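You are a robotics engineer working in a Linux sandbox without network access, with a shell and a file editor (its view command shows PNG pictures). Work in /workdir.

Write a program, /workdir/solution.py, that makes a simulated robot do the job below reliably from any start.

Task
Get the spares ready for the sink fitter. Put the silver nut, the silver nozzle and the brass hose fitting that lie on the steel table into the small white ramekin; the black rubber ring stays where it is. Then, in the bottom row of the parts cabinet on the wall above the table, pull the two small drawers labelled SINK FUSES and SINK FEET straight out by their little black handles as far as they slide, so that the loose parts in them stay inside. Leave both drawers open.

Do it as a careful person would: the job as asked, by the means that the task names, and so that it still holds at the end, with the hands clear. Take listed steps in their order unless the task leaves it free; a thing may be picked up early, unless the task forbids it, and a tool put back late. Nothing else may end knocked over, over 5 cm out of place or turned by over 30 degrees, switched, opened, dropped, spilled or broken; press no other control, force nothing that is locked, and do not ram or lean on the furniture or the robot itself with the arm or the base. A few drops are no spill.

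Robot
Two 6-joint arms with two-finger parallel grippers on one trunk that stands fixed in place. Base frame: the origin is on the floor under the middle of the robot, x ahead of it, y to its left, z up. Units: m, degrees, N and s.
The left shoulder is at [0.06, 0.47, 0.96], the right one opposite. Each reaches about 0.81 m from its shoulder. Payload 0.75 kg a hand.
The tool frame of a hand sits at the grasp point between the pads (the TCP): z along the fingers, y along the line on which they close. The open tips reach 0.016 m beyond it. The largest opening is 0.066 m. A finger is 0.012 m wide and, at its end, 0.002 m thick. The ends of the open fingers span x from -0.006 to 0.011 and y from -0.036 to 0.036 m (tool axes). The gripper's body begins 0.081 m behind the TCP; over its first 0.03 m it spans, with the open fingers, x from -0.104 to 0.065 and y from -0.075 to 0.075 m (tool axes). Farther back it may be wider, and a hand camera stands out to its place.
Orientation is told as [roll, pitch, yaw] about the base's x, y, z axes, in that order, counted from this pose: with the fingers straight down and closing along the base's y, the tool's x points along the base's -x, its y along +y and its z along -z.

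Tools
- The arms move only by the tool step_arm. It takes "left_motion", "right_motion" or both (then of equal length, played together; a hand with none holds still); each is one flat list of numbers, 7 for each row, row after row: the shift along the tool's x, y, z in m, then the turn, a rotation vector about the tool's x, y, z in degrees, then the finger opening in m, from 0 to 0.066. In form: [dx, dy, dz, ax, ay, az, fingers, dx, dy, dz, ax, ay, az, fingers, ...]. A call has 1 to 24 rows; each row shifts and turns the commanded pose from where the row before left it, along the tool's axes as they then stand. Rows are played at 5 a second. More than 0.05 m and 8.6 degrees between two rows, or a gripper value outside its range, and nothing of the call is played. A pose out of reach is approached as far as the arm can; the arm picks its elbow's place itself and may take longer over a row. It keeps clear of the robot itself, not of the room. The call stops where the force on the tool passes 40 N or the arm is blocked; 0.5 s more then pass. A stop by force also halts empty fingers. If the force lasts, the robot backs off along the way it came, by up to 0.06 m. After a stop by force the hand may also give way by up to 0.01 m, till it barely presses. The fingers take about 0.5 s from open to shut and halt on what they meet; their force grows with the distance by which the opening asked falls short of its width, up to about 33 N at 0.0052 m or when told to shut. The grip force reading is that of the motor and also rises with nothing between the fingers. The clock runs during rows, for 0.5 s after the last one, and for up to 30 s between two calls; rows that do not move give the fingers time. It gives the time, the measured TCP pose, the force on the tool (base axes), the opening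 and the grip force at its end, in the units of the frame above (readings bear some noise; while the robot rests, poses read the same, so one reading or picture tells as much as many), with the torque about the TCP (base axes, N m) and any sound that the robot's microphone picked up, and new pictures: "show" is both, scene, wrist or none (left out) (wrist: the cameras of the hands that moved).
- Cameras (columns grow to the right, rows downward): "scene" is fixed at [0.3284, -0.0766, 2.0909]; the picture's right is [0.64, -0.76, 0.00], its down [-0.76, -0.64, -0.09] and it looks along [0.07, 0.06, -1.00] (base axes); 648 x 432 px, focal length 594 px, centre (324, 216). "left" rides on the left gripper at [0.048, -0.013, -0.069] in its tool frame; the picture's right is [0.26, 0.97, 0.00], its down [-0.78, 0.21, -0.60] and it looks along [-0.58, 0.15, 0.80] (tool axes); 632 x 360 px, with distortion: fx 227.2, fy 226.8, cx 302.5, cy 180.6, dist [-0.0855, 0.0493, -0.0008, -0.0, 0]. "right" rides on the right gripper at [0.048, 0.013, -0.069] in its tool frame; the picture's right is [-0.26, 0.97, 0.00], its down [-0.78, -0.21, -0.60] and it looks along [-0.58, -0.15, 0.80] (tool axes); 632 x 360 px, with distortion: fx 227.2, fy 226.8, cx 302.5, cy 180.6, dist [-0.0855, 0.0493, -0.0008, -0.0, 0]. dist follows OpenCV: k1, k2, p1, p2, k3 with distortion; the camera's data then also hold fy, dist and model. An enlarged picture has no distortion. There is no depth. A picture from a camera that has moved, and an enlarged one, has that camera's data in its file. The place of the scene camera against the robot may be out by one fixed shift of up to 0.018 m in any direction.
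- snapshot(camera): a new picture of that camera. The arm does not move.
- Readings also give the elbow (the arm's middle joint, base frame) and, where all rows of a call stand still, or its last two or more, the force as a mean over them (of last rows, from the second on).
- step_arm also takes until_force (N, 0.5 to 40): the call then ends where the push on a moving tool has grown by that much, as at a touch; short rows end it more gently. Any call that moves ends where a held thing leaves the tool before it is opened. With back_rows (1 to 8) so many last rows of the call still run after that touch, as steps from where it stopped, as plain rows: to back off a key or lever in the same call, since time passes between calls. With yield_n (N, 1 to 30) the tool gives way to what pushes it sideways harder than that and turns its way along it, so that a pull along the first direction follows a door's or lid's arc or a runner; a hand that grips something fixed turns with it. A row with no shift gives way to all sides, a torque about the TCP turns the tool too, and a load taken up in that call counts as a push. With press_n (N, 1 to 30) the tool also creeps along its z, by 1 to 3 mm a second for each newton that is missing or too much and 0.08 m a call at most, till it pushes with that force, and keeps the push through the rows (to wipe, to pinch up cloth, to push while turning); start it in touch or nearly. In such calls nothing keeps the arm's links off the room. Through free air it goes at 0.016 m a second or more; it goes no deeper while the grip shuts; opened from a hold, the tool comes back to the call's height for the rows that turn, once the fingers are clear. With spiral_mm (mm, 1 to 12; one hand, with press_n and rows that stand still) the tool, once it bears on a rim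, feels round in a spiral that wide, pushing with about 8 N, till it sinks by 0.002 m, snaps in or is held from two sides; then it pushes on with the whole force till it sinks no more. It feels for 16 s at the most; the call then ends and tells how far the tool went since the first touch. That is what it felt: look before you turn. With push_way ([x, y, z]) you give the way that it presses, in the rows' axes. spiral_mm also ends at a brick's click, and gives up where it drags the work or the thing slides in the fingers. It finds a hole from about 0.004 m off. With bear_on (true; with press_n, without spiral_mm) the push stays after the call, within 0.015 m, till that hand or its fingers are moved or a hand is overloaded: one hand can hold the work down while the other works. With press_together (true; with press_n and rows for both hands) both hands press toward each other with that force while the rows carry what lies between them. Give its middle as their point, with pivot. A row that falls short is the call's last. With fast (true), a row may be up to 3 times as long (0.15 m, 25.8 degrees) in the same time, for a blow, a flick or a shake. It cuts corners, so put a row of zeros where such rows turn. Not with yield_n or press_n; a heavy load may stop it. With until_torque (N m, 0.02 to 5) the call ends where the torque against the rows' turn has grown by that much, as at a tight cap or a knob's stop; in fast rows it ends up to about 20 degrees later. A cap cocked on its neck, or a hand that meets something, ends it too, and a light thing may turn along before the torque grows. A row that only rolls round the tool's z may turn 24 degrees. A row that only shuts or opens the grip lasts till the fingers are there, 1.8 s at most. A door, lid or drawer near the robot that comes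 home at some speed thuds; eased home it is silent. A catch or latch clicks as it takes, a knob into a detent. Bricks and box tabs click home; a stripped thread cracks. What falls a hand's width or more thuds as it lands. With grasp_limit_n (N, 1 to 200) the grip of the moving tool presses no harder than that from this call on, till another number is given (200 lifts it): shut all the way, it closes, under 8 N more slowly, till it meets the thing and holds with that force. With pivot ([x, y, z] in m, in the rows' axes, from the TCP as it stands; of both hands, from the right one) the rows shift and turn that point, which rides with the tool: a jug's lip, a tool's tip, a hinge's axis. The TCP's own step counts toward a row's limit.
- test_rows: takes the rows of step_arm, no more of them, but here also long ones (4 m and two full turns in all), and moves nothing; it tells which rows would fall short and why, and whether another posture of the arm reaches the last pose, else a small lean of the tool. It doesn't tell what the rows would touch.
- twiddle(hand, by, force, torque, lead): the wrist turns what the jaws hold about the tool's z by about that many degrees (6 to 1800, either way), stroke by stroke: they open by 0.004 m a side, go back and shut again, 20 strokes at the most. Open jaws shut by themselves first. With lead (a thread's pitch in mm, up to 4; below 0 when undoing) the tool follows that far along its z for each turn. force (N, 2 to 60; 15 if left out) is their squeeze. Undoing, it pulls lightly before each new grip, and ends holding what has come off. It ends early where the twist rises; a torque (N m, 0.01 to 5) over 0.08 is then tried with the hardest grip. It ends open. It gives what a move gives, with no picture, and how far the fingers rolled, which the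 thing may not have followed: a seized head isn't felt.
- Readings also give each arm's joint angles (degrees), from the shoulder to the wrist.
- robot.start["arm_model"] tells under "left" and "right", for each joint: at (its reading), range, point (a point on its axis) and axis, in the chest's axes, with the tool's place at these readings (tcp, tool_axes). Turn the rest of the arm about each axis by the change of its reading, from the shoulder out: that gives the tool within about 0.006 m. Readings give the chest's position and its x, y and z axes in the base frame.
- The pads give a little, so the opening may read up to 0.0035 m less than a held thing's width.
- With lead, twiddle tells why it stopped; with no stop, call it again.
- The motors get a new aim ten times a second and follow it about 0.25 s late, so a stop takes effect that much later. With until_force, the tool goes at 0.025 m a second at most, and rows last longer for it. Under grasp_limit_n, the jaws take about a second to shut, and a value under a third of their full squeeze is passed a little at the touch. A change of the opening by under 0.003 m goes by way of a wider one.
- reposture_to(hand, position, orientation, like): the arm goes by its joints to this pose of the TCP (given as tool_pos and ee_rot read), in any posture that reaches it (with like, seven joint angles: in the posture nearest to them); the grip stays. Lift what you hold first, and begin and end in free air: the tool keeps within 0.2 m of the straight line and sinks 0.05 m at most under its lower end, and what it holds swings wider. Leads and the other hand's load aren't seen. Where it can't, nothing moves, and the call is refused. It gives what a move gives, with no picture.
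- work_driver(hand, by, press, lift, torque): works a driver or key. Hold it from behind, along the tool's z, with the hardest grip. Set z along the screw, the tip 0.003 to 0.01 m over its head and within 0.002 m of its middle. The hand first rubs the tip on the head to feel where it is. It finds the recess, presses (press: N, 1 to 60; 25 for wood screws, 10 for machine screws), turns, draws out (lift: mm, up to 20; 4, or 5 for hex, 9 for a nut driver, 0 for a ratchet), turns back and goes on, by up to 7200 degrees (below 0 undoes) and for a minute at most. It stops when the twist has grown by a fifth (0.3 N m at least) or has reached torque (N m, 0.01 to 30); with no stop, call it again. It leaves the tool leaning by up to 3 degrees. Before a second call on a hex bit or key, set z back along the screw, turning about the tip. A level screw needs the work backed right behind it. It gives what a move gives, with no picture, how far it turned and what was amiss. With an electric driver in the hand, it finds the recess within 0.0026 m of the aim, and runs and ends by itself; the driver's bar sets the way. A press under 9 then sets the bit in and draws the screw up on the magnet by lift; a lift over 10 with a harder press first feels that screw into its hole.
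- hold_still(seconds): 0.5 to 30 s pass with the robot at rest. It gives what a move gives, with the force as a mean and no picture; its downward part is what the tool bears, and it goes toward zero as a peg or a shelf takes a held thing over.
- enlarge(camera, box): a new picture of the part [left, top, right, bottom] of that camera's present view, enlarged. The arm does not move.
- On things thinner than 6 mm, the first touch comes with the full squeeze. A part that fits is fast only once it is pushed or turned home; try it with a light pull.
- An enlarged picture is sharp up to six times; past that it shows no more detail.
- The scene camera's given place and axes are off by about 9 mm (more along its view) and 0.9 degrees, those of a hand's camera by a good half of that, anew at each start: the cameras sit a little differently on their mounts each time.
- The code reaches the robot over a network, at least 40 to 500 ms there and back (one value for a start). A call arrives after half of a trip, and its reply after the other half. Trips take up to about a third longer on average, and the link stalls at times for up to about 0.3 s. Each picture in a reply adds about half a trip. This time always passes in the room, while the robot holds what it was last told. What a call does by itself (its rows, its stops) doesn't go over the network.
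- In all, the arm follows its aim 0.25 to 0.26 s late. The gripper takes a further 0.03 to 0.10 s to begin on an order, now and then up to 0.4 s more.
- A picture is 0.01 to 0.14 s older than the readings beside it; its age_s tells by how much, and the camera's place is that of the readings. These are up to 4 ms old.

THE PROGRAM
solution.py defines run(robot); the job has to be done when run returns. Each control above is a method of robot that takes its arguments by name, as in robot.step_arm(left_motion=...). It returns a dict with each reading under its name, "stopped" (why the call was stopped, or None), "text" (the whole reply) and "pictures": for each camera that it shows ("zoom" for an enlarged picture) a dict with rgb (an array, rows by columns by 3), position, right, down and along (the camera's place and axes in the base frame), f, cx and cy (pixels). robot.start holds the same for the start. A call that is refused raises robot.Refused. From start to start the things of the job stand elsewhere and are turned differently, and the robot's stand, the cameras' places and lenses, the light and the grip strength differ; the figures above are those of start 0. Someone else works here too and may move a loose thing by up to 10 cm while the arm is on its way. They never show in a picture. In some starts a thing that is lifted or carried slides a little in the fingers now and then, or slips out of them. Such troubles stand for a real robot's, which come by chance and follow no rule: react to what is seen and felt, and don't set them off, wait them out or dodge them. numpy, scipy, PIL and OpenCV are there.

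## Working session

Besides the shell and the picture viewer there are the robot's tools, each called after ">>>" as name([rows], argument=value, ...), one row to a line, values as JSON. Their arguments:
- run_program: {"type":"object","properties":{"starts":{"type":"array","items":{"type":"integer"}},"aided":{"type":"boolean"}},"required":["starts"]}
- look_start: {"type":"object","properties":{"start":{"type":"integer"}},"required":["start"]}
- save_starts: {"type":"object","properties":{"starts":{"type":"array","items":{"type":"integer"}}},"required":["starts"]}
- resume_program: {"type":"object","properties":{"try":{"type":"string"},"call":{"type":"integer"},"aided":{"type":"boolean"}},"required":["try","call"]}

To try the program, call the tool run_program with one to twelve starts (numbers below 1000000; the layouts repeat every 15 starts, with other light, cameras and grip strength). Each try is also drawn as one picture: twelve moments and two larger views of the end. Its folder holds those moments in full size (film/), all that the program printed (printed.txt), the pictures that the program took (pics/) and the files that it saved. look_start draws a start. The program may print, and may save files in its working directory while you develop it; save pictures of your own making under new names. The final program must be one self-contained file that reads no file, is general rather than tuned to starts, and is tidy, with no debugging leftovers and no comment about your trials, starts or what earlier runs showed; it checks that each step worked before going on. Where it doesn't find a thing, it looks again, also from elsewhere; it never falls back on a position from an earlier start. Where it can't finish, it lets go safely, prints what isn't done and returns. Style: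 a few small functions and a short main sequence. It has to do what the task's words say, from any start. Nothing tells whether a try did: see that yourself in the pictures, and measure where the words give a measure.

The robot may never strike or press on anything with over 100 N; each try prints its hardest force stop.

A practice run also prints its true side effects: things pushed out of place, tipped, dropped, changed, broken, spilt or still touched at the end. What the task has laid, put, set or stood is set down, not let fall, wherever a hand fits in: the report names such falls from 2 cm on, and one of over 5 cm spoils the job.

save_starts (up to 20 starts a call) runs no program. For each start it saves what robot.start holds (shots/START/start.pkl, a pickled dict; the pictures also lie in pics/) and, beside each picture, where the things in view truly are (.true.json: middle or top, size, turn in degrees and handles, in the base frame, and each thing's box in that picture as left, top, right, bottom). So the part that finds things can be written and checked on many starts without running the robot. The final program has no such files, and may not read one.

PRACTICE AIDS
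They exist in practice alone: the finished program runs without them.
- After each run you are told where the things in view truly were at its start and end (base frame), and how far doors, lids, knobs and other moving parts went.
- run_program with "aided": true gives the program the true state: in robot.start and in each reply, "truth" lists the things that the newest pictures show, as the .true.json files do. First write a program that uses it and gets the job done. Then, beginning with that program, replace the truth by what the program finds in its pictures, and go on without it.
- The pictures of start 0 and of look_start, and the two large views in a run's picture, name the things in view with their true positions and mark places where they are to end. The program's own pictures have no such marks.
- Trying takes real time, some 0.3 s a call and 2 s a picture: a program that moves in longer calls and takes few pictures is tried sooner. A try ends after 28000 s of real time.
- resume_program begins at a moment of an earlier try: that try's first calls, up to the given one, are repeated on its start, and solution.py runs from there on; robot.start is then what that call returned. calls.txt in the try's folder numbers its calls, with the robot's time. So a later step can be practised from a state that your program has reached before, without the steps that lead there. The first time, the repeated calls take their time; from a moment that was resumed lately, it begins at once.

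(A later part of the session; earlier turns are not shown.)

```bash
cd /workdir; cat dev/p4_job.py
```

```text
# ---------------------------------------------------------------- the parts

GRIP_HEIGHT = {"nut": 0.011, "nozzle": 0.014, "hose fitting": 0.027}
JAWS = 0.046
FIRST_LOOK = frame([0.02, 0, -0.13])
RIM = TABLE_Z + SHAPES["ramekin"].height


def upright(pose):
    return pose[2, 2] > 0.9


def sight(arm, name, guesses, reach, tilt):
    """The best fit of a thing in the hand camera's view, within reach of one of the guessed poses, or None."""
    shape, grain = SHAPES[name], 0.0006 if name == "ramekin" else 0.0003
    place = apply(guesses[0], shape.middle)
    view = arm.look(place, shape.height + reach)
    leeway = view.leeway(place, reach, reach, tilt, 10)
    fits = [view.fit(shape, pose, leeway, grain, 4 * grain, int(1.5e6 * reach / len(guesses) ** 0.5)) for pose in guesses]
    fits = [view.fit(shape, fit.pose, view.leeway(fit.pose[:3, 3], 0.003, 0.008, 5, 10), grain, grain) for fit in best_of(fits, 6)]
    fits = [fit for fit in fits if fit.score > 0.35 and right_colour(view, name, fit.pose)]
    return best_of(fits)[0] if fits else None


def take_bearing(arm, name, fit):
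    """Put what a fit shows down to the hand's error; only a thing far from its place has itself been moved."""
    shape = SHAPES[name]
    seen, known = apply(fit.pose, shape.middle), arm.world.middle(name)
    level = levelling(fit.pose) if upright(fit.pose) else np.eye(3)
    pose = shape.resting(known if length((seen - known)[:2]) < 0.04 else seen, level @ fit.pose[:3, :3])
    arm.correct(frame(apply(pose, shape.middle), level) @ frame(-seen))
    arm.world.things[name] = pose


def find_again(arm, name, reach=0.05):
    """Look for a thing about its last known place, however it may lie now. True if it's there."""
    shape, place = SHAPES[name], arm.world.middle(name)
    fit = sight(arm, name, [shape.resting(place, turn) for turn in shape.turns(False)], reach, 10)
    if name in PARTS and (not fit or fit.score < 0.45 or not upright(arm.world.things[name])):
        fallen = sight(arm, name, [shape.resting(place, turn) for turn in shape.turns(True)], reach, 10)
        fit = max(filter(None, [fit, fallen]), key=lambda fit: fit.merit, default=None)
    if fit:
        take_bearing(arm, name, fit)
    else:
        del arm.world.things[name]
    return bool(fit)


def close_in(arm, name, goal, within):
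    """Go to a pose beside a thing, and see there how far off the hand truly is."""
    arm.settle(goal, within)
    fit = sight(arm, name, [arm.world.things[name]], 0.012, 4)
    if not fit:
        raise Trouble(f"lost sight of the {name}")
    take_bearing(arm, name, fit)
    return length((goal - arm.pose)[:3, 3]) < within + 0.0005


def hand_turns(arm, place):
    """The ways in which a hand might point at a place."""
    x, y, _ = place - SHOULDER[arm.side]
    headings, pitches = np.meshgrid(np.degrees(np.arctan2(y, x)) + np.arange(-60, 61, 10), np.arange(25, 90, 5))
    return pointing(headings.ravel(), pitches.ravel())


def ease(arm, poses, opening, skip=()):
    """How well an arm can take each pose: with room about it, a bent elbow and an untwisted wrist."""
    q = arm.joints(poses)
    value, able = np.full(len(q), -np.inf), reachable(q) & (q[:, 4] > 0.2)
    if able.any():
        q, gap = q[able], arm.clearance(q[able], opening, skip)
        value[able] = np.where(gap > 0.001, 150 * np.minimum(gap, 0.005) + 3 * np.minimum(q[:, 2], 0.6) - 0.3 * abs(q[:, 3]), -np.inf)
    return value


def ramekin_pitch(arm):
    """The steepest pitch at which an arm reaches into the ramekin with ease."""
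    place = arm.world.middle("ramekin")
    turns = hand_turns(arm, place)
    value = ease(arm, frame(place, turns), 0.02, skip=SHAPES) - 0.5 * turns[:, 2, 2]
    return np.arcsin(-turns[value.argmax(), 2, 2])


def plan_grip(arm, name, pose):
    """The worth of an arm's best grip on a part that lies so, and the tool's pose for it."""
    place = apply(pose, SHAPES[name].middle)
    turns = hand_turns(arm, place)
    corner = [*place[:2], TABLE_Z + (GRIP_HEIGHT[name] if upright(pose) else 0.003)]
    grips = frame(corner + 0.002 * np.cross(turns[:, :, 1], UP), turns) @ frame(-FINGER_CORNER)
    ways = [grips, grips @ frame(-0.03 * UP), grips @ FIRST_LOOK, frame(0.04 * UP) @ grips]
    value = np.min([ease(arm, way, JAWS, [name]) for way in ways], 0)
    value -= abs(np.arcsin(-turns[:, 2, 2]) - np.clip(ramekin_pitch(arm), 0.75, 1.2))
    if not upright(pose):
        along = abs(turns[:, :, 1] @ pose[:3, 2])
        value -= 4 * np.minimum(along, np.arccos(along) + 0.3)
    return value.max(), grips[value.argmax()]


def pick_up(arm, name):
    world, shape = arm.world, SHAPES[name]
    arm.fingers(JAWS)
    arm.travel(plan_grip(arm, name, world.things[name])[1] @ FIRST_LOOK)
    arm.calibrate()
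    if not find_again(arm, name):
        raise Trouble(f"the {name} is no longer where it was")
    worth, grip = plan_grip(arm, name, world.things[name])
    if worth == -np.inf:
        raise Trouble(f"the {arm.side} arm has no grip on the {name}")
    arm.travel(grip @ frame(-0.06 * UP))
    for back, within in ((0.06, 0.006), (0.025, 0.003)):
        close_in(arm, name, grip @ frame(-back * UP), within)
    any(close_in(arm, name, grip, 0.0015) for _ in range(3))
    held = np.linalg.inv(arm.pose) @ world.things[name]
    arm.fingers(0)
    if arm.width < 0.007:
        raise Trouble(f"the fingers missed the {name}")
    arm.load = name, frame([0, -apply(held, shape.middle)[1], 0]) @ held
    del world.things[name]
    arm.glide(frame(0.04 * UP) @ arm.pose)


def holding_over(load, places, turns, level):
    """Tool poses that hold a load's middle over these places, with its lowest point on a level."""
    name, held = load
    places = places - turns @ apply(held, SHAPES[name].middle)
    places[..., 2] = level - (turns[..., 2, :] @ apply(held, SHAPES[name].hull).T).min(-1)
    return frame(places, turns).reshape(-1, 4, 4)


def plan_release(arm, load, width):
    """The worth and the pose of the hold that brings a load lowest in the ramekin, leaving room for the rest."""
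    (name, held), middle = load, arm.world.middle("ramekin")
    slots = np.mgrid[-0.024:0.025:0.004, -0.024:0.025:0.004, 0:1].reshape(3, -1).T
    slots = slots[length(slots) < 0.034 - SHAPES[name].radius, None]
    poses = holding_over(load, middle + slots, hand_turns(arm, middle), TABLE_Z + RAMEKIN_FLOOR)
    balls = hand_balls(width + 0.006, load)
    points, margins = balls[:, :3] @ poses[:, :3, :3].transpose(0, 2, 1) + poses[:, None, :3, 3], balls[:, 3] + 0.002
    falls = np.zeros(len(poses))
    for place, inner, outer, top in arm.world.tubes():
        out = length(points[..., :2] - place[:2])
        over = (out > inner - margins) & (out < outer + margins)
        falls = np.maximum(falls, (over * (top + margins - points[..., 2])).max(1))
    poses = frame(falls[:, None] * UP) @ poses
    tilts = np.arccos(np.clip(poses[:, 2, :3] @ held[:3, 2], -1, 1))
    value = np.minimum(ease(arm, poses, width, SHAPES), ease(arm, frame(0.05 * UP) @ poses, width, SHAPES))
    value += 15 * (apply(poses, held[:3, 3]) - middle)[:, 0] - 90 * falls - tilts ** 2
    return value.max(), poses[value.argmax()]


def over_rim(arm, pose, gap):
    """A tool pose raised till the load hangs so far over the ramekin's rim."""
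    lowest = apply(pose @ arm.load[1], SHAPES[arm.load[0]].hull)[:, 2].min()
    return frame((RIM + gap - lowest) * UP) @ pose


def let_go(arm, rise):
    """Open the fingers a little and lift them clear. Gives the pose that the part had."""
    arm.fingers(0)
    (name, held), arm.load = arm.load, None
    arm.fingers(arm.width + 0.009)
    pose = arm.pose @ held
    arm.glide(frame(rise * UP) @ arm.pose, 0.008)
    return pose


def release_pose(arm):
    worth, pose = plan_release(arm, arm.load, arm.width)
    if worth == -np.inf:
        raise Trouble(f"the {arm.side} arm can't reach into the ramekin")
    return pose


def put_in_ramekin(arm):
    world, (name, _) = arm.world, arm.load
    goal = release_pose(arm)
    arm.travel(frame(0.04 * np.cross(UP, goal[:3, 1])) @ over_rim(arm, goal, 0.025))
    if not find_again(arm, "ramekin"):
        raise Trouble("the ramekin is no longer where it was")
    fit = sight(arm, name, [arm.pose @ arm.load[1]], 0.008, 15)
    if fit:
        arm.load = name, np.linalg.inv(arm.pose) @ fit.pose
    goal = release_pose(arm)
    close_in(arm, "ramekin", over_rim(arm, goal, 0.012), 0.003)
    close_in(arm, "ramekin", frame(0.012 * UP) @ goal, 0.002)
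    if not arm.settle(goal, 0.002, 0.008) and length((goal - arm.pose)[:3, 3]) > 0.012:
        raise Trouble(f"the {name} doesn't go into the ramekin")
    pose = let_go(arm, 0.06)
    pose = SHAPES[name].resting(apply(pose, SHAPES[name].middle), pose[:3, :3], TABLE_Z + RAMEKIN_FLOOR)
    world.stowed[name] = frame(-world.middle("ramekin")) @ pose
    arm.glide(arm.pose @ frame([0.01, 0, -0.04]))
    sight(arm, name, [pose], 0.012, 10)


def put_on_table(arm, taker=None):
    """Set the load down on a free place: the nearest, or else one where the other arm can take it up."""
    world, (name, held) = arm.world, arm.load
    shape, best = SHAPES[name], (-np.inf, None)
    lie = (arm.pose @ held)[:3, :3]
    for place in world.places(0.03, 0.05):
        if world.gaps(place[None] + 0.04 * UP)[0] < 0.035:
            continue
        turns = rot("z", np.arange(-90, 91, 10)) @ arm.pose[:3, :3]
        poses = holding_over(arm.load, place, turns, TABLE_Z)
        value = np.minimum(ease(arm, poses, JAWS), ease(arm, frame(0.04 * UP) @ poses, JAWS))
        value -= 2 * length(place - arm.pose[:3, 3])
        if taker and value.max() > -np.inf:
            value += plan_grip(taker, name, shape.resting(place, lie))[0]
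        best = max(best, (value.max(), poses[value.argmax()]), key=lambda plan: plan[0])
    goal = best[1]
    if goal is None:
        raise Trouble(f"no place for the {name}")
    arm.travel(frame(0.04 * UP) @ goal)
    arm.settle(frame(-0.002 * UP) @ goal, 0.004, 0.008)
    pose = let_go(arm, 0.05)
    world.things[name] = shape.resting(apply(pose, shape.middle), pose[:3, :3])


def scout(arms, name):
    """Look for a thing with the hand cameras, first where the scene camera can't see. True if it turns up."""
    world, shape = arms[0].world, SHAPES[name]
    for place in sorted(world.places(0.1, 0.05), key=lambda place: not world.behind_cabinet(place)):
        plans = [(*plan_grip(arm, PARTS[-1], shape.resting(place)), arm) for arm in arms]
        worth, grip, arm = max(plans, key=lambda plan: plan[0])
        if worth > -np.inf:
            for other in arms:
                if other is not arm:
                    other.rest()
            arm.travel(grip @ FIRST_LOOK)
            arm.calibrate()
            world.things[name] = shape.resting(place)
            if find_again(arm, name, 0.06):
                return True
    return False


def fetch(arms, name):
    """Take a part to the ramekin or, if no arm reaches both, to where the other arm can fetch it."""
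    world = arms[0].world
    for thing in ("ramekin", name):
        if thing not in world.things and not scout(arms, thing):
            raise Trouble(f"the {thing} is nowhere to be seen")
    plans = []
    for arm, other in (arms, arms[::-1]):
        worth, grip = plan_grip(arm, name, world.things[name])
        release = plan_release(arm, (name, np.linalg.inv(grip) @ world.things[name]), 0.014)[0]
        plans.append((worth + max(release, 0), release > 0, arm, other))
    worth, direct, arm, other = max(plans, key=lambda plan: plan[0])
    if worth == -np.inf:
        raise Trouble(f"the {name} is out of reach")
    other.rest()
    pick_up(arm, name)
    if direct:
        put_in_ramekin(arm)
    else:
        put_on_table(arm, other)


def stand_clear(arms):
    """Set down whatever is held, and bring both arms to rest."""
    for arm in arms:
        if arm.load:
            arm.glide(frame(0.04 * UP) @ arm.pose)
            put_on_table(arm)
        elif arm.grip < JAWS and arm.width < 0.007:
            arm.fingers(JAWS)
        arm.rest()


def stow_parts(arms):
    world, tries = arms[0].world, dict.fromkeys(PARTS, 5)
    while True:
        stand_clear(arms)
        world.survey([name for name in PARTS if name not in world.stowed])
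        name = next((name for name in PARTS if name not in world.stowed and tries[name]), None)
        if not name:
            return
        tries[name] -= 1
        try:
            fetch(arms, name)
        except Trouble as trouble:
            print(trouble)


# ---------------------------------------------------------------- the drawers

def handle_grip(world, column, back=0.0, out=0.0):
    """The tool's pose for a handle, from below and from the right; or that pose drawn back and out from the wall."""
    place = handle_place(column, 0, world.pulled.get(column, 0) + out)
    return world.room @ frame(place, rot("XZX", [-25, 35, 90])) @ frame([-0.003, 0, -0.006 - back])


def sight_cabinet(arm, column, reach, tilt):
    """Learn where the hand truly is from the shut drawers about a column. Gives the view, so corrected."""
    world = arm.world
    cells = [(near, row) for near in range(6) for row in (0, 1) if abs(near - column) < 2 and (row or near not in world.pulled)]
    shape, handle = drawer_fronts([handle_place(*cell) for cell in cells], 0.003), apply(world.room, handle_place(column))
    view = arm.look(handle, 0.3)
    fit = view.fit(shape, world.room, view.leeway(handle, reach, reach, tilt, tilt), 0.0006, 0.004, int(2.5e6 * reach))
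    fit = view.fit(shape, fit.pose, view.leeway(handle, 0.004, 0.006, 2, 2), 0.0006, 0.001)
    if fit.score < 0.28:
        raise Trouble("the drawer fronts were not made out")
    move = world.room @ np.linalg.inv(fit.pose)
    arm.correct(move)
    view.place(move @ view.pose)
    return view


def face_drawer(arm, column):
    arm.travel(handle_grip(arm.world, column, 0.06, 0.05))
    return sight_cabinet(arm, column, 0.04, 9)


def read_labels(arm):
    """Go along the bottom row till the wanted labels are found. Gives their columns."""
    columns = {}
    for column in range(6):
        view = face_drawer(arm, column)
        misfit, label = min((label_misfit(view, arm.world.room, handle_place(column), label), label) for label in LABELS)
        if misfit < 0.33:
            columns[label] = column
        if len(columns) == len(LABELS):
            break
    return columns


def measure_drawer(arm, column):
    """See how far a drawer is out."""
    world = arm.world
    view = sight_cabinet(arm, column, 0.015, 3)
    slide = np.diag([0.002, 0.01, 0.002, 0, 0, 0]) @ np.kron(np.eye(2), world.room[:3, :3].T)
    fit, = best_of(view.fit(drawer_fronts([handle_place(column)], 0.001), world.room @ frame([0, out, 0]), slide, 0.0006, 0.002)
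                   for out in np.arange(0, 0.15, 0.015))
    world.pulled[column] = (np.linalg.inv(world.room) @ fit.pose)[1, 3]


def pull_drawer(arm, column):
    world = arm.world
    arm.fingers(0.032)
    face_drawer(arm, column)
    for back, out, within in ((0.03, 0.01, 0.004), (0, 0, 0.003)):
        arm.settle(handle_grip(world, column, back, out), within)
        sight_cabinet(arm, column, 0.012, 3)
    arm.settle(handle_grip(world, column), 0.002)
    arm.fingers(0)
    if arm.width > 0.003:
        start = arm.pose
        arm.glide(frame((TRAVEL - world.pulled.get(column, 0) - 0.008) * world.room[:3, 1]) @ start, 0.006)
        for _ in range(6):
            before = arm.pose
            arm.play([frame(step * world.room[:3, 1]) @ arm.aim for step in np.arange(1, 5) * 0.002])
            if (arm.pose - before)[:3, 3] @ world.room[:3, 1] < 0.002:
                break
        world.pulled[column] = world.pulled.get(column, 0) + (arm.pose - start)[:3, 3] @ world.room[:3, 1]
        arm.play([frame(-0.008 * world.room[:3, 1]) @ arm.aim])
    arm.fingers(0.032)
    arm.glide(arm.pose @ frame(-0.05 * UP))
    measure_drawer(arm, column)


def open_drawers(arm, opened):
    """Pull the drawers from left to right, since the hand comes from the right."""
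    columns = read_labels(arm)
    for label in sorted(columns, key=columns.get, reverse=True):
        for _ in range(3):
            try:
                pull_drawer(arm, columns[label])
            except Trouble as trouble:
                print(trouble)
                continue
            if arm.world.pulled[columns[label]] > TRAVEL - 0.006:
                opened.append(label)
                break


def run(robot):
    opened, stowed = [], {}
    try:
        world = World(robot)
        arms, stowed = [Arm(side, world) for side in ("right", "left")], world.stowed
        stow_parts(arms)
        open_drawers(arms[0], opened)
        stand_clear(arms)
    except (Trouble, robot.Refused) as trouble:
        print(trouble)
    undone = [f"the {name} is not in the ramekin" for name in PARTS if name not in stowed]
    undone += [f"{label} is not fully open" for label in LABELS if label not in opened]
    print("Not done: " + "; ".join(undone) if undone else "All done.")
```

```bash
cd /workdir; cat dev/x_log.py dev/build.sh dev/tr.sh dev/show.py dev/vis.py dev/t_flow.py dev/t_plan.py
```

```text
# ================================================================ development log
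import pickle as _pk, time as _time, traceback as _tb
_NAMES={'nut':'wash arm nut','nozzle':'rinse nozzle','hose fitting':'hose tail','ramekin':'ramekin'}
_LOG=[]; _S={'t':0,'n':0,'truth':{},'reply':None,'view':None}
def _mm(v): return np.round(np.asarray(v)*1000,1)
_OUT=open('trace.txt','w'); _print=print
def _say(*a): _print(f"[{_S['n']:3d} {_S['t']:6.1f}]",*a,flush=True,file=_OUT)
def print(*a): _print(*a); _say('PRINT',*a)
class _Robot:
    def __init__(s,r):
        s.r=r; s.start=r.start; s.Refused=r.Refused; s.note(r.start)
    def note(s,rep):
        _S['t']=rep.get('time',_S['t'])
        for t in rep.get('truth',[]) or []: _S['truth'][t['name']]=t
    def __getattr__(s,k):
        def f(**kw):
            rep=getattr(s.r,k)(**kw); _S['n']+=1; s.note(rep)
            if k not in('enlarge','snapshot'):
                _S['reply']=rep
                if rep['stopped'] or 'short' in rep['text']: _say('   STOP',rep['stopped'],'|',rep['text'][:300].replace('\n',' / ') if not rep['stopped'] else '')
                for key in rep:
                    if 'sound' in key and rep[key]: _say('   SOUND',key,rep[key])
            return rep
        return f
def _keep(tag,view,items=(),**kw):
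    e=dict(n=_S['n'],tag=tag,jpg=cv2.imencode('.jpg',view.rgb[...,::-1],[1,96])[1],f=view.f,centre=view.centre,pose=view.pose,pts=[view.project(view.outline(sh,p)[0]).astype(np.float16) for sh,p in items],truth=dict(_S['truth']),**kw)
    _LOG.append(e); return len(_LOG)-1
def _wrap(owner,name,after=None,before=None):
    get,put=(owner.get,owner.__setitem__) if isinstance(owner,dict) else (lambda k:getattr(owner,k),lambda k,v:setattr(owner,k,v))
    old=get(name)
    def new(*a,**k):
        c=before(*a,**k) if before else None
        r=old(*a,**k)
        if after: after(r,c,*a,**k)
        return r
    put(name,new)
_G=globals(); _FITS=[]
_wrap(View,'fit',lambda r,c,v,shape,*a,**k:_FITS.append((shape,r)))
def _looked(r,c,*a,**k): _S['view']=r; _S['pose0']=r.pose; _FITS.clear()
_wrap(Arm,'look',_looked); _wrap(World,'table_view',_looked)
def _st(arm):
    r=_S['reply'] or {}
    return f"lead {_mm((arm.aim-arm.reading)[:3,3])} F {r.get(arm.side+'_force')} w {arm.width} bend {np.degrees(inverse(arm.side,arm.reading)[2]):.0f}"
def _desc(arm,P):
    q=np.degrees(arm.joints(P)); return f"at {_mm(P[:3,3])} pitch {np.degrees(np.arcsin(-P[2,2])):.0f} q {np.round(q)}"
def _sight(r,c,arm,name,guesses,reach,tilt):
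    b=r or best_of([f for _,f in _FITS[-min(6,len(guesses)):]])[0]
    i=_keep(f"{name} {b.score:.2f}{'' if r else ' NO'}",_S['view'],[(SHAPES[name],b.pose)],name=name,guess=guesses[0],fit=b.pose,hand=arm.pose,width=arm.width,reach=reach)
    _say(f"  sight#{i} {name} n={len(guesses)} score {b.score:.2f} merit {b.merit:.1f} {'' if r else 'REJECTED'} shift {_mm(apply(b.pose,SHAPES[name].middle)-apply(guesses[0],SHAPES[name].middle))} tilt {np.degrees(np.arccos(min(b.pose[2,2],1))):.1f}")
_wrap(_G,'sight',_sight)
def _cal(r,c,arm):
    if c<0.9:
        i=_keep(f"fingers {_FITS[-1][1].score:.2f}",_S['view'],[(_FITS[-1][0],_FITS[-1][1].pose)])
        _say(f"  calibrate#{i} {arm.side} {_FITS[-1][1].score:.2f} mount {_mm(arm.mount.pose[:3,3])}")
_wrap(Arm,'calibrate',_cal,lambda arm:arm.mount.score)
def _survey(r,c,w,parts):
    i=_keep('survey',_S['view'],[(SHAPES[n],f.pose) for n,f in r.items()],room=w.room,things=dict(w.things))
    _say(f"survey#{i} cpu {_time.process_time()-c:.0f}s",'; '.join(f"{n} {f.score:.2f} {_mm(w.middle(n)[:2])} up {f.pose[2,2]:.2f}"+(f" err {_mm(w.middle(n)[:2]-_S['truth'][_NAMES[n]]['centre'][:2])}" if _NAMES.get(n) in _S['truth'] else '') for n,f in r.items() if n in w.things),'| missing',[n for n in [*parts,'ramekin','ring'] if n not in r])
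_wrap(World,'survey',_survey,lambda *a:_time.process_time())
_wrap(World,'find_room',lambda r,c,w:_say('room',_mm(w.room[:3,3]),round(np.degrees(np.arctan2(w.room[1,0],w.room[0,0])),1)))
_wrap(Arm,'settle',lambda r,c,arm,goal,*a:_say(f"  settle {r} calls {_S['n']-c} miss {_mm((arm.pose-goal)[:3,3])} deg {degrees_apart(arm.pose,goal):.1f}",_st(arm)),lambda *a:_S['n'])
_wrap(Arm,'travel',lambda r,c,arm,goal,*a:_say(f" travel {arm.side} {_desc(arm,goal)} miss {_mm((arm.pose-goal)[:3,3])}",_st(arm)))
_wrap(Arm,'fingers',lambda r,c,arm,o:_say(f"  fingers {o:.4f} moved {_mm(arm.pose[:3,3]-c)}",_st(arm)),lambda arm,o:arm.pose[:3,3])
for _n in ('pick_up','put_in_ramekin','put_on_table','scout','pull_drawer','read_labels'):
    _wrap(_G,_n,None,lambda arm,*a,_n=_n:_say('==',_n,getattr(arm,'side',''),[x for x in a if not isinstance(x,Arm)]))
def _rel(r,c,arm):
    low=apply(r@arm.load[1],SHAPES[arm.load[0]].hull)[:,2].min()-TABLE_Z-RAMEKIN_FLOOR
    _say(f"  release plan fall {low*1000:.0f} slot {_mm((apply(r,arm.load[1][:3,3])-arm.world.middle('ramekin'))[:2])} held {_mm(arm.load[1][:3,3])}",_desc(arm,r),'error',_mm(arm.error[:3,3]),round(degrees_apart(arm.error,np.eye(4)),1))
_wrap(_G,'release_pose',_rel)
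def _cab(arm,column,reach,tilt,old=sight_cabinet):
    before=arm.pose
    try: return old(arm,column,reach,tilt)
    finally:
        v=_S['view']; now=v.pose; v.place(_S['pose0']); sh,f=_FITS[-1]
        i=_keep(f"cab{column} {f.score:.2f}",v,[(sh,f.pose)],room=arm.world.room,fit=f.pose,hand=before,column=column); v.place(now)
        _say(f"  cabinet#{i} col {column} score {f.score:.2f} moved(room) {_mm((arm.pose-before)[:3,3]@arm.world.room[:3,:3])} deg {degrees_apart(arm.pose,before):.1f}")
sight_cabinet=_cab
_wrap(_G,'label_misfit',lambda r,c,v,room,h,text:_say(f"  label {text} {r:.2f}"))
def _meas(r,c,arm,column):
    sh,f=max(_FITS[2:],key=lambda p:p[1].merit); i=_keep(f"out {f.score:.2f}",_S['view'],[(sh,f.pose)])
    _say(f"  drawer#{i} col {column} felt {c} seen {arm.world.pulled[column]:.4f} score {f.score:.2f}",np.round([f.score for _,f in _FITS[2:]],2))
_wrap(_G,'measure_drawer',_meas,lambda arm,column:arm.world.pulled.get(column))
_run=run
def run(robot):
    np.set_printoptions(suppress=True,linewidth=250)
    try: _run(_Robot(robot))
    finally:
        _say('cpu',round(_time.process_time())); _pk.dump(_LOG,open('log.pkl','wb'))
#!/bin/bash
cd /workdir/dev; cat p1_model.py p2_sight.py p3_arm.py p4_job.py "$@" > ../solution.py; python3 -m py_compile ../solution.py && rm -rf ../__pycache__; wc ../solution.py
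#!/bin/bash
# tr.sh run from to : compact trace
awk -v a=${2:-0} -v b=${3:-99999} '{n=$0; sub(/^\[ */,"",n); split(n,x," "); if (x[1]+0>=a && x[1]+0<=b) print}' /workdir/runs/$1/trace.txt | sed -E 's/  */ /g; s/\[ /[/g; s/ \]/]/g; s/ merit [0-9.-]*//; s/^\[([0-9]+) [0-9.]+\]/\1/; s/ up 1.00//g; s/([0-9])\.([] ])/\1\2/g' | cut -c1-260
import sys,pickle,cv2,numpy as np,re,glob
# show.py run regex cols scale [raw]
run=sys.argv[1]; pat=sys.argv[2]; cols=int(sys.argv[3]); sc=float(sys.argv[4]); ims=[]
for d in sorted(glob.glob(f'/workdir/runs/{run}')):
  for k,e in enumerate(pickle.load(open(d+'/log.pkl','rb'))):
    if re.search(pat,f"{k}:{e['tag']}"):
        im=cv2.imdecode(e['jpg'],1); s=sc*632/im.shape[1] if e['tag']=='survey' else sc
        im=cv2.resize(im,None,fx=s,fy=s,interpolation=cv2.INTER_AREA)
        if len(sys.argv)<6:
          for P in e['pts']:
            for u in (P.astype(float)+.5)*s-.5:
                if np.all(abs(u)<5000): cv2.circle(im,(int(u[0]*16),int(u[1]*16)),7,(0,0,255),-1,cv2.LINE_AA,4)
        cv2.putText(im,f"{d.split('start')[-1]} {k}:{e['tag']}",(3,12),0,0.45,(0,255,255),1); ims.append(im)
H=max(i.shape[0] for i in ims);W=max(i.shape[1] for i in ims)
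o=np.zeros(((len(ims)+cols-1)//cols*H,cols*W,3),np.uint8)
for k,im in enumerate(ims): o[k//cols*H:k//cols*H+im.shape[0],k%cols*W:k%cols*W+im.shape[1]]=im
cv2.imwrite('/tmp/m.png',o); print(len(ims),o.shape)
import sys,pickle,time,re,glob
for _f in ('p1_model','p2_sight','p3_arm','p4_job'): exec(compile(open(f'/workdir/dev/{_f}.py').read(),f'/workdir/dev/{_f}.py','exec'))
from common import load,origin,RC,save
np.set_printoptions(suppress=True,linewidth=200)
NAMES={'nut':'wash arm nut','nozzle':'rinse nozzle','hose fitting':'hose tail','ramekin':'ramekin'}
def entries(runs,pat=''):
    for d in sorted(glob.glob(f'/workdir/runs/{runs}')):
        try: L=pickle.load(open(d+'/log.pkl','rb'))
        except FileNotFoundError: continue
        for k,e in enumerate(L):
            if re.search(pat,f"{k}:{e['tag']}"): e['id']=f"{d.split('/')[-1].replace('_start','_')}#{k}"; yield e
def view_of(e):
    P=e['pose']; return View(dict(rgb=cv2.imdecode(e['jpg'],1)[...,::-1].copy(),f=e['f'],cx=e['centre'][0]+.5,cy=e['centre'][1]+.5,position=P[:3,3],right=P[:3,0],down=P[:3,1],along=P[:3,2]))
def draw(view,shape,pose,im=None,k=1,col=(255,0,0)):
    if im is None: im=cv2.resize(view.rgb,None,fx=k,fy=k,interpolation=cv2.INTER_CUBIC)
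    for u in (view.project(view.outline(shape,pose)[0])+.5)*k-.5:
        if np.all(abs(u)<5000): cv2.circle(im,(int(u[0]*16),int(u[1]*16)),9,col,-1,cv2.LINE_AA,4)
    return im
def crop(view,shape,pose,size=260,rad=0.028,text='',over=True):
    c=apply(pose,[0,0,getattr(shape,'height',0)/2]); u=view.project(c); r=rad*view.f/((c-view.eye)@view.pose[:3,2]); k=size/2/r
    im=cv2.warpAffine(view.rgb,np.array([[k,0,size/2-k*u[0]],[0,k,size/2-k*u[1]]]),(size,size),flags=cv2.INTER_CUBIC)
    if over:
        for v in (view.project(view.outline(shape,pose)[0])-u)*k+size/2: cv2.circle(im,(int(v[0]*16),int(v[1]*16)),8,(255,0,0),-1,cv2.LINE_AA,4)
    cv2.putText(im,text,(2,12),0,0.42,(255,255,0),1); return im
def sheet(ims,cols,f='/tmp/m.png'):
    H=max(i.shape[0] for i in ims);W=max(i.shape[1] for i in ims)
    o=np.zeros(((len(ims)+cols-1)//cols*H,cols*W,3),np.uint8)
    for k,im in enumerate(ims): o[k//cols*H:k//cols*H+im.shape[0],k%cols*W:k%cols*W+im.shape[1]]=im
    save(f,o)
# dry run on a purely kinematic stand-in: catches Python errors and planning dead ends only
import sys,os
os.chdir('/tmp'); sys.path.insert(0,'/workdir/dev')
for f in ('p1_model','p2_sight','p3_arm','p4_job'): exec(compile(open(f'/workdir/dev/{f}.py').read(),f'/workdir/dev/{f}.py','exec'))
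from common import load,origin,RC
NAMES={'nut':'wash arm nut','nozzle':'rinse nozzle','hose fitting':'hose tail','ramekin':'ramekin'}
s0,T=load(int(sys.argv[1]))
class Fake:
    class Refused(Exception): pass
    def __init__(s):
        s.start=s0; s.pose={k:frame(s0[k+'_tool_pos'],rot('xyz',s0[k+'_ee_rot'])@np.diag([-1.,1,-1])) for k in SHOULDER}; s.w={k:.066 for k in SHOULDER}; s.t=0; s.aim=dict(s.pose)
        s.cam={k:np.linalg.inv(s.pose[k])@View(s0['pictures'][k]).pose for k in SHOULDER}
    def rep(s):
        r=dict(stopped=None,text='',time=s.t)
        for k,P in s.pose.items():
            r[k+'_tool_pos']=P[:3,3]; r[k+'_ee_rot']=Rotation.from_matrix(P[:3,:3]@np.diag([-1.,1,-1])).as_euler('xyz',degrees=True); r[k+'_grip_width']=s.w[k]
        return r
    def step_arm(s,**kw):
        for k in SHOULDER:
            rows=np.reshape(kw.get(k+'_motion',[]),(-1,7)); assert len(rows)<=24
            for r in rows:
                assert length(r[:3])<=.05 and length(r[3:6])<=8.6
                s.aim[k]=s.aim[k]@frame(r[:3],Rotation.from_rotvec(r[3:6],degrees=True).as_matrix()); s.w[k]=max(r[6],.014); s.t+=.2
                c,q=inverse(k,s.aim[k]),inverse(k,s.pose[k]); b=float(os.environ.get('K',1.1))*np.radians([0.17,1.85*length((s.pose[k][:3,3]-SHOULDER[k])[:2]),0.4,0.2,0.3,0.3])
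                s.pose[k]=forward(k,np.clip(q,c-b,c+b))[1]
        s.t+=.7; return s.rep()
    def reposture_to(s,hand,position,orientation,like): s.aim[hand]=s.pose[hand]=frame(position,rot('xyz',orientation)@np.diag([-1.,1,-1])); return s.rep()
    def snapshot(s,camera): return dict(pictures={camera:s0['pictures'][camera]})
    def enlarge(s,camera,box):
        p=dict(s0['pictures'][camera]); H,W=p['rgb'].shape[:2]; assert 0<=box[0]<box[2]<=W and 0<=box[1]<box[3]<=H,box
        k=W/(box[2]-box[0]); p['rgb']=cv2.resize(p['rgb'][box[1]:box[3],box[0]:box[2]],(W,H),interpolation=cv2.INTER_CUBIC); p['f']*=k; p['cx']=(p['cx']-box[0])*k; p['cy']=(p['cy']-box[1])*k
        if camera!='scene':
            C=s.pose[camera]@s.cam[camera]; p.update(position=C[:3,3],right=C[:3,0],down=C[:3,1],along=C[:3,2])
        return dict(pictures=dict(zoom=p))
real=View.fit
def fit(v,shape,pose,leeway,grain,blur,tries=0,rounds=0):
    real(v,shape,pose,leeway,grain,blur,50,1); return Fit(.6,5+(pose[2,2]>.99),pose)
View.fit=fit; right_colour=lambda *a:True
label_misfit=lambda v,room,h,text:0.2 if (text=='SINK FEET')==(h[0]<.05) else .6
def find_room(w): w.room=frame(origin(T),RC); w.correction=np.eye(4); w.eye=s0['pictures']['scene']['position']; w.first=True
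World.find_room=find_room
def survey(w,parts):
    w.table_view()
    if w.first:
        for k,n in NAMES.items():
            if n in T and k not in sys.argv[2:]: w.things[k]=SHAPES[k].resting(np.array(T[n]['centre']))
    w.first=False; return {}
World.survey=survey
exec(compile(open('/workdir/dev/x_log.py').read(),'/workdir/dev/x_log.py','exec'))
run(Fake())
import sys,time
for f in ('p1_model','p2_sight','p3_arm','p4_job'): exec(open(f'/workdir/dev/{f}.py').read())
from common import load,origin,RC
NAMES={'nut':'wash arm nut','nozzle':'rinse nozzle','hose fitting':'hose tail','ramekin':'ramekin'}
class R: pass
def mk(i):
    s,T=load(i); r=R(); r.start=s
    w=World.__new__(World); w.robot=r; w.things={}; w.stowed={}; w.pulled={}; w.room=frame(origin(T),RC); w.eye=s['pictures']['scene']['position']
    for k,n in NAMES.items():
        if n in T: w.things[k]=SHAPES[k].resting(np.array(T[n]['centre']))
    return w,[Arm(x,w) for x in ('right','left')]
def desc(arm,P):
    q=np.degrees(arm.joints(P)); h=np.degrees(np.arctan2(P[1,2],P[0,2]))
    return f"pitch {np.degrees(np.arcsin(-P[2,2])):.0f} dh {h-q[0]:.0f} bend {q[2]:.0f} q4 {q[3]:.0f} q5 {q[4]:.0f}"
if __name__=='__main__':
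  for i in map(int,sys.argv[1:]):
    w,arms=mk(i)
    if 'ramekin' not in w.things: print(i,'no ramekin'); continue
    print('== layout',i,{a.side:(round(float(length((w.middle('ramekin')-SHOULDER[a.side])[:2])),3),round(np.degrees(ramekin_pitch(a)))) for a in arms}, 'hidden',[k for k in w.things if w.behind_cabinet(w.middle(k))])
    for name in PARTS:
        if name not in w.things: print('  no',name); continue
        t=time.time(); W={'nut':.0148,'nozzle':.0136,'hose fitting':.013}[name]; pose0=w.things[name]
        plans={a:plan_grip(a,name,pose0) for a in arms}; del w.things[name]
        rel={a:plan_release(a,(name,np.linalg.inv(plans[a][1])@pose0),W) for a in arms}
        worth={a:plans[a][0]+max(rel[a][0],-1) for a in arms}
        arm=max(arms,key=worth.get); g=plans[arm][1]
        line=f"  {name[:6]:6s} {[ (round(float(plans[a][0]),1),round(float(rel[a][0]),1)) for a in arms]} {arm.side:5s} {desc(arm,g)}"
        arm.load=name,np.linalg.inv(g)@pose0
        P=rel[arm][1]; pose=P@arm.load[1]; low=apply(pose,SHAPES[name].hull)[:,2].min()-TABLE_Z-RAMEKIN_FLOOR
        if rel[arm][0]>-1:
            line+=f" | {desc(arm,P)} fall {low*1000:.0f} slot {np.round((apply(pose,SHAPES[name].middle)-w.middle('ramekin'))[:2]*1000)}"
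            w.stowed[name]=frame(-w.middle('ramekin'))@SHAPES[name].resting(apply(pose,SHAPES[name].middle),pose[:3,:3],TABLE_Z+RAMEKIN_FLOOR)
        else: line+=' RELAY'
        arm.load=None
        print(line,f"{time.time()-t:.1f}s",flush=True)
```

```bash
cd /workdir; dev/tr.sh 010_start106 | cut -c1-220 | head -230; ls runs/010_start106
```

```text
0 room [491 -167.3 0] 44.9
1 travel right at [151.4 -218.8 1055.9] pitch 75 q [70 -16 107 0 74 -0] miss [-0.3 -0.9 -4.3] lead [-0.5 0.8 8.6] F [1.1, 1.0, -8.0] w 0.0662 bend 107
2 travel left at [151.4 218.8 1055.9] pitch 75 q [-70 -16 107 -0 74 0] miss [2.3 0.1 -4.7] lead [-3.4 0.7 4.6] F [4.9, -9.9, 7.5] w 0.0661 bend 107
11 survey#0 cpu 4s ring 0.48 [720.8 56.9]; ramekin 0.47 [547.3 43.4] err [23.3 -20.6]; hose fitting 0.47 [566.7 -141.2] err [22.7 -19.2]; nut 0.43 [409.3 -44.2] err [23.3 -20.2]; nozzle 0.40 [483.3 -202.9] err [23.3 -17.
11 == pick_up left ['nut']
12 fingers 0.0460 moved [-2.6 0.2 -1.3] lead [-0.8 0.5 5.9] F [3.1, -6.2, 3.3] w 0.0459 bend 108
13 travel left at [369.7 14.2 1018.2] pitch 65 q [-56 33 60 -0 62 0] miss [4.8 2.8 3.8] lead [1.4 -2.8 3] F [-12.2, 16.2, -5.4] w 0.0459 bend 59
14 calibrate#1 left 0.96 mount [-12.4 6.8 7.7]
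15 sight#2 nut n=1 score 0.59 shift [-24.2 34 8.4] tilt 1.7
16 travel left at [368.8 13.9 960.8] pitch 60 q [-57 33 72 2 47 -2] miss [0.4 -1.4 -6.1] lead [-3.7 -0.7 19.1] F [12.0, -17.1, 1.2] w 0.0459 bend 72
17 settle True calls 1 miss [-1.8 1 -2.3] deg 0.8 lead [-1 -2.5 25.9] F [-0.5, 1.5, -9.3] w 0.0459 bend 72
18 sight#3 nut n=1 score 0.62 shift [-0 -2.5 -6.3] tilt 1.2
20 settle True calls 2 miss [0.6 -1.2 0.6] deg 0.6 lead [-0.5 0.7 19.4] F [11.1, -17.6, 0.5] w 0.0459 bend 71
21 sight#4 nut n=1 score 0.47 shift [1.5 -3.6 -4.4] tilt 0.9
22 settle True calls 1 miss [-1.2 -0.2 -0.4] deg 1.6 lead [-0.4 -4.6 4.9] F [-9.9, 16.2, 0.7] w 0.0459 bend 69
23 sight#5 nut n=1 score 0.38 shift [0.3 -0.5 -0.6] tilt 1.0
24 settle True calls 1 miss [-0.7 -1 0.5] deg 0.6 lead [-1.5 -3.4 3.8] F [-10.4, 17.9, -1.5] w 0.0459 bend 66
25 sight#6 nut n=1 score 0.43 shift [0.1 0.4 1.4] tilt 0.5
26 fingers 0.0000 moved [-0.2 -1.9 1.3] lead [-2.1 -2.9 3.3] F [-6.6, 10.2, 1.6] w 0.0143 bend 66
27 == put_in_ramekin left []
27 release plan fall 0 slot [17.2 -13.1] held [14.1 -0 23.2] at [561.5 33 914.5] pitch 50 q [-42 56 46 3 39 -2] error [5.3 4.8 -4.3] 1.6
28 travel left at [531.4 59.4 976.5] pitch 50 q [-42 43 56 3 41 -2] miss [1.6 1.9 3.9] lead [1.8 -1.5 6] F [-15.0, 13.2, -2.1] w 0.0143 bend 56
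29 sight#7 ramekin n=1 score 0.57 shift [-20.6 27.4 -7.5] tilt 0.4
30 sight#8 nut n=1 score 0.41 shift [-0.2 -1.2 -0.8] tilt 9.7
30 release plan fall 0 slot [16.2 -12.6] held [14.5 -1.3 24.1] at [562.9 33.1 914.1] pitch 55 q [-41 51 54 2 41 -1] error [-25.2 -1.8 10.9] 2.0
31 settle True calls 1 miss [-1.5 -1.4 -0.5] deg 0.6 lead [0.9 -0.8 5] F [-21.1, 16.9, -4.8] w 0.0143 bend 48
32 sight#9 ramekin n=1 score 0.66 shift [0.3 0.4 -1.7] tilt 0.3
36 settle True calls 4 miss [-0.1 0.2 0.1] deg 1.0 lead [0.1 -1.6 32.6] F [-2.2, 1.1, -8.7] w 0.0143 bend 52
37 sight#10 ramekin n=1 score 0.53 shift [16.1 -8 1] tilt 0.8
43 settle True calls 6 miss [1.6 -0.2 2.5] deg 2.2 lead [-5 7.9 -21.4] F [14.8, -13.5, 16.9] w 0.0143 bend 50
44 fingers 0.0000 moved [0.1 0.2 0] lead [-5.1 7.7 -21.4] F [1.7, -2.4, 11.6] w 0.0143 bend 50
45 fingers 0.0233 moved [-0.8 0.2 -1.5] lead [-4.3 7.4 -20] F [1.0, -2.9, 11.9] w 0.0234 bend 50
48 sight#11 nut n=1 score 0.53 shift [-7.5 7.4 6.3] tilt 0.8
49 travel left at [148.8 205.7 1057.8] pitch 75 q [-70 -16 107 -0 74 0] miss [-2.9 3.4 3.9] lead [-3 4 2.5] F [5.1, -11.1, 5.3] w 0.0233 bend 108
58 survey#12 cpu 4s ramekin 0.50 [573.7 32.1] err [22.7 -21.9]; ring 0.48 [721.2 56.8]; hose fitting 0.46 [566.7 -141.3] err [22.7 -19.3]; nozzle 0.40 [483.4 -203.6] err [23.4 -18.6] | missing []
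58 == pick_up right ['nozzle']
59 fingers 0.0460 moved [-1.1 0.3 5.9] lead [0.6 0.5 2.7] F [-0.9, -2.5, -4.3] w 0.046 bend 107
60 travel right at [397.9 -257.4 998.1] pitch 50 q [32 -1 114 -0 28 0] miss [1.1 -5.7 -2.8] lead [1.6 0.8 -4.7] F [-0.1, 1.9, 7.7] w 0.046 bend 114
61 calibrate#13 right 0.97 mount [-1.6 -3.9 0.5]
62 sight#14 nozzle n=3 score 0.62 shift [-28 15.9 -3.2] tilt 5.4
63 travel right at [449 -225.3 957.4] pitch 50 q [42 12 109 -28 22 30] miss [0 -0.4 -4.4] lead [2.3 4.8 1.5] F [-8.3, -8.4, 1.7] w 0.046 bend 109
63 settle True calls 0 miss [0 -0.4 -4.4] deg 0.4 lead [2.3 4.8 1.5] F [-8.3, -8.4, 1.7] w 0.046 bend 109
64 sight#15 nozzle n=1 score 0.55 shift [6.4 4.4 5.2] tilt 0.5
65 settle True calls 1 miss [0 -2.2 -1.8] deg 0.8 lead [4.2 3.4 1.6] F [-9.7, -7.4, 0.9] w 0.046 bend 105
66 sight#16 nozzle n=1 score 0.45 shift [0.5 -1 -0.1] tilt 0.3
67 settle True calls 1 miss [0.8 -0.1 -1.3] deg 0.7 lead [3.8 2.6 1.8] F [-10.1, -7.7, 3.2] w 0.046 bend 102
68 sight#17 nozzle n=1 score 0.38 shift [0.9 0.3 -0.7] tilt 3.8
69 fingers 0.0000 moved [1.6 -0.5 0.4] lead [2.4 2.1 0.8] F [-3.8, -3.9, 3.7] w 0.0126 bend 102
70 == put_in_ramekin right []
70 release plan fall 8 slot [13.2 18.2] held [18.8 0.3 25.1] at [581.5 42.2 924.6] pitch 35 q [46 61 40 7 27 -14] error [-2.5 -36.2 7.2] 5.1
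71 travel right at [558.1 9.7 978.9] pitch 35 q [46 48 53 8 27 -15] miss [-1.7 -0.2 -1.6] lead [0.4 5.1 5.4] F [-14.0, -14.9, -0.5] w 0.0126 bend 54
72 sight#18 ramekin n=1 score 0.74 shift [9.5 22 -4.1] tilt 2.4
73 sight#19 nozzle n=1 score 0.35 shift [1.9 2.1 0] tilt 14.4
73 release plan fall 9 slot [10 14.8] held [16.6 -0.3 27.9] at [575.6 36.2 926] pitch 35 q [47 64 38 4 24 -12] error [5.8 -43.4 -12] 5.3
75 settle True calls 2 miss [0.4 0.8 -0.2] deg 0.5 lead [-1.7 2.2 39.3] F [-0.6, -1.6, -7.3] w 0.0126 bend 32
76 sight#20 ramekin n=1 score 0.74 shift [1.8 -3.9 1.5] tilt 0.4
77 settle True calls 1 miss [-0.2 -1.5 -0.2] deg 0.5 lead [2.3 0.1 13.4] F [10.7, 12.3, 1.9] w 0.0126 bend 38
78 sight#21 ramekin n=1 score 0.49 shift [-1.4 0.7 1] tilt 0.7
80 settle True calls 2 miss [1.5 -0.2 1] deg 0.8 lead [-1.6 5.1 2.7] F [-11.2, -14.7, 2.7] w 0.0126 bend 38
81 fingers 0.0000 moved [-0.2 0.3 0] lead [-1.4 4.8 2.7] F [-8.9, -11.2, 3.4] w 0.0126 bend 38
82 fingers 0.0216 moved [-0.5 0.8 -1.9] lead [-0.9 4 4.7] F [-13.6, -16.2, 1.0] w 0.0215 bend 38
85 sight#22 nozzle n=1 score 0.23 REJECTED shift [7.6 16.3 -0.5] tilt 32.0
86 travel right at [187.1 -240.8 1062.9] pitch 73 q [70 -16 107 0 74 -0] miss [-1.6 -3.6 5.5] lead [-1 -1.8 1.9] F [4.7, 9.5, 3.5] w 0.0215 bend 108
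95 survey#23 cpu 3s ramekin 0.50 [573.9 32.4] err [22.9 -21.6]; ring 0.48 [719.7 57.4]; hose fitting 0.46 [566.7 -141.2] err [22.7 -19.2] | missing []
95 == pick_up right ['hose fitting']
96 fingers 0.0460 moved [-1.2 -1.4 -1.3] lead [0.2 -0.3 3.2] F [1.5, 6.4, 1.7] w 0.0462 bend 108
97 travel right at [465.6 -184 1001.8] pitch 45 q [47 21 89 -36 35 46] miss [4.9 -4.1 -6.9] lead [3.6 2.6 2.4] F [-9.5, -9.6, -0.1] w 0.0462 bend 89
98 sight#24 hose fitting n=3 score 0.47 shift [-14.2 -9.9 13.7] tilt 6.6
99 travel right at [531.7 -143 973.8] pitch 55 q [49 41 62 -38 56 60] miss [0.3 -3.1 -7.2] lead [1 5.3 3.2] F [-11.7, -14.8, -1.6] w 0.0462 bend 63
100 settle True calls 1 miss [-0.2 2.9 0.2] deg 0.8 lead [0.4 2.8 2.1] F [-12.4, -14.9, -3.0] w 0.0462 bend 61
101 sight#25 hose fitting n=1 score 0.48 shift [-6.5 -8.4 8.1] tilt 0.8
102 settle True calls 1 miss [0.9 -1.1 -1.6] deg 1.3 lead [1.1 -0.5 -2.3] F [1.4, 3.4, 5.3] w 0.0462 bend 63
103 sight#26 hose fitting n=1 score 0.45 shift [2 -0.8 -0.5] tilt 0.6
104 settle True calls 1 miss [-0.4 -0.6 -0.7] deg 1.4 lead [3.9 1.9 2.9] F [-12.9, -11.8, 1.3] w 0.0462 bend 61
105 sight#27 hose fitting n=1 score 0.43 shift [2.4 -0.4 -0] tilt 0.4
106 settle True calls 1 miss [0.3 -0.4 -1.2] deg 1.9 lead [3 2 2.3] F [-14.1, -13.8, 0.3] w 0.0462 bend 61
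107 sight#28 hose fitting n=1 score 0.44 shift [0.4 0.2 -0.1] tilt 0.5
108 fingers 0.0000 moved [0.9 -0.1 -0.7] lead [2.1 1.7 2.1] F [-11.4, -9.8, 0.9] w 0.0115 bend 61
109 == put_in_ramekin right []
109 release plan fall 0 slot [-12 -3.5] held [24 0.3 37.5] at [561.1 27.2 929.8] pitch 55 q [46 56 42 3 40 -12] error [-9.7 -27.1 18.7] 7.5
111 travel right at [537.8 -5.3 991.8] pitch 55 q [46 44 52 4 43 -12] miss [-1.1 0.4 2.7] lead [3.2 2.8 5.5] F [-14.4, -13.8, -2.6] w 0.0115 bend 52
112 sight#29 ramekin n=1 score 0.64 shift [2.6 21.3 -21.4] tilt 7.3
113 sight#30 hose fitting n=1 score 0.47 shift [-1.9 -2.5 1.3] tilt 10.0
113 release plan fall 2 slot [-9.1 -3] held [25.2 -0.2 34.6] at [560.1 20.2 931.8] pitch 40 q [45 58 44 21 32 -34] error [8.1 -40 -10.9] 5.7
114 settle True calls 1 miss [1.2 -1 -2.3] deg 0.3 lead [2.7 1.6 6.6] F [-18.3, -17.7, -2.5] w 0.0115 bend 38
115 sight#31 ramekin n=1 score 0.68 shift [2.6 3.4 -2.2] tilt 1.1
121 settle False calls 6 miss [-2.8 -0.8 -4.7] deg 0.2 lead [1.5 0.5 18.2] F [19.7, 19.7, 2.3] w 0.0115 bend 40
122 sight#32 ramekin n=1 score 0.55 shift [-0.3 0.6 0.5] tilt 1.3
128 settle False calls 6 miss [-1.1 0.8 6.4] deg 0.8 lead [1.7 -8.6 -20.6] F [13.1, 17.0, 13.5] w 0.0115 bend 42
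129 fingers 0.0000 moved [0 -0.5 -0.1] lead [1.6 -8.2 -20.5] F [8.9, 13.0, 14.3] w 0.0115 bend 42
130 fingers 0.0205 moved [-0.6 -2.2 -7.6] lead [2.1 -6.1 -13.1] F [7.1, 11.0, 12.2] w 0.0207 bend 42
133 sight#33 hose fitting n=1 score 0.22 REJECTED shift [-0.1 -2 2.9] tilt 29.2
134 travel right at [183.7 -245.5 1068.7] pitch 73 q [70 -16 107 0 74 -0] miss [-0.6 -5 5.8] lead [-2 -1 2.9] F [4.5, 7.2, 0.6] w 0.0204 bend 108
143 survey#34 cpu 1s ring 0.49 [718.3 57.9]; ramekin 0.48 [575.3 27.9] err [23.3 -22.1] | missing []
143 == read_labels right []
144 travel right at [232.8 -110.4 1144.8] pitch 30 q [70 -10 102 0 30 0] miss [2.5 -0.5 -5] lead [0.6 5.7 5.6] F [-0.8, -9.3, -5.8] w 0.0204 bend 102
146 travel right at [393.7 -126.7 1205.9] pitch -20 q [68 20 80 72 -79 -5] miss [-2.9 -0 -2.6] lead [1.3 -3.4 5.9] F [-4.1, -12.7, -3.9] w 0.0204 bend 81
147 cabinet#35 col 0 score 0.77 moved(room) [-3.6 -36.6 33.1] deg 8.3
147 label SINK FUSES 0.88
147 label SINK FEET 0.57
148 travel right at [468.1 -52.6 1205.9] pitch -20 q [66 44 54 63 -78 -2] miss [2.7 2.5 -3.8] lead [0.6 -3.2 10] F [-9.4, -18.6, -3.2] w 0.0204 bend 54
149 cabinet#36 col 1 score 0.63 moved(room) [0 -1.5 -2.3] deg 1.4
149 label SINK FUSES 0.96
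149 label SINK FEET 0.99
150 travel right at [542.5 21.5 1205.9] pitch -20 q [63 74 0 71 -64 -25] miss [3.4 -1 -71.9] lead [-1.2 -3.8 15.2] F [0.4, 2.7, 1.6] w 0.0204 bend 10
151 cabinet#37 col 2 score 0.53 moved(room) [1.3 0.6 -3.1] deg 1.3
151 label SINK FUSES 0.92
151 label SINK FEET 1.03
152 travel right at [616.8 95.6 1205.9] pitch -20 q [60 76 0 70 -63 -23] miss [-47.1 -82.7 -100.2] lead [-0.1 -2.5 9.2] F [-9.2, -14.6, 2.0] w 0.0204 bend 7
153 cabinet#38 col 3 score 0.74 moved(room) [-2.1 1.9 -0.4] deg 0.5
153 label SINK FUSES 1.43
153 label SINK FEET 1.39
154 travel right at [691.2 169.7 1205.9] pitch -20 q [58 78 0 70 -61 -20] miss [-102.8 -167.4 -114.2] lead [0.3 -2 8.9] F [-2.7, -2.2, 3.7] w 0.0204 bend 8
155 cabinet#39 col 4 score 0.46 moved(room) [-2.1 -1.3 2.2] deg 0.1
155 label SINK FUSES inf
155 label SINK FEET inf
156 travel right at [765.6 243.8 1205.9] pitch -20 q [57 79 0 69 -60 -18] miss [-161 -246.8 -140.4] lead [0.1 -2.1 8.6] F [-3.6, -2.8, 3.4] w 0.0204 bend 7
157 cabinet#40 col 5 score 0.21 moved(room) [-1.5 0.2 -0.3] deg 0.2
157 PRINT the drawer fronts were not made out
157 PRINT Not done: SINK FUSES is not fully open; SINK FEET is not fully open
157 cpu 63
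calls.txt
film
film.png
log.pkl
pics
printed.txt
solution.py
trace.txt
```

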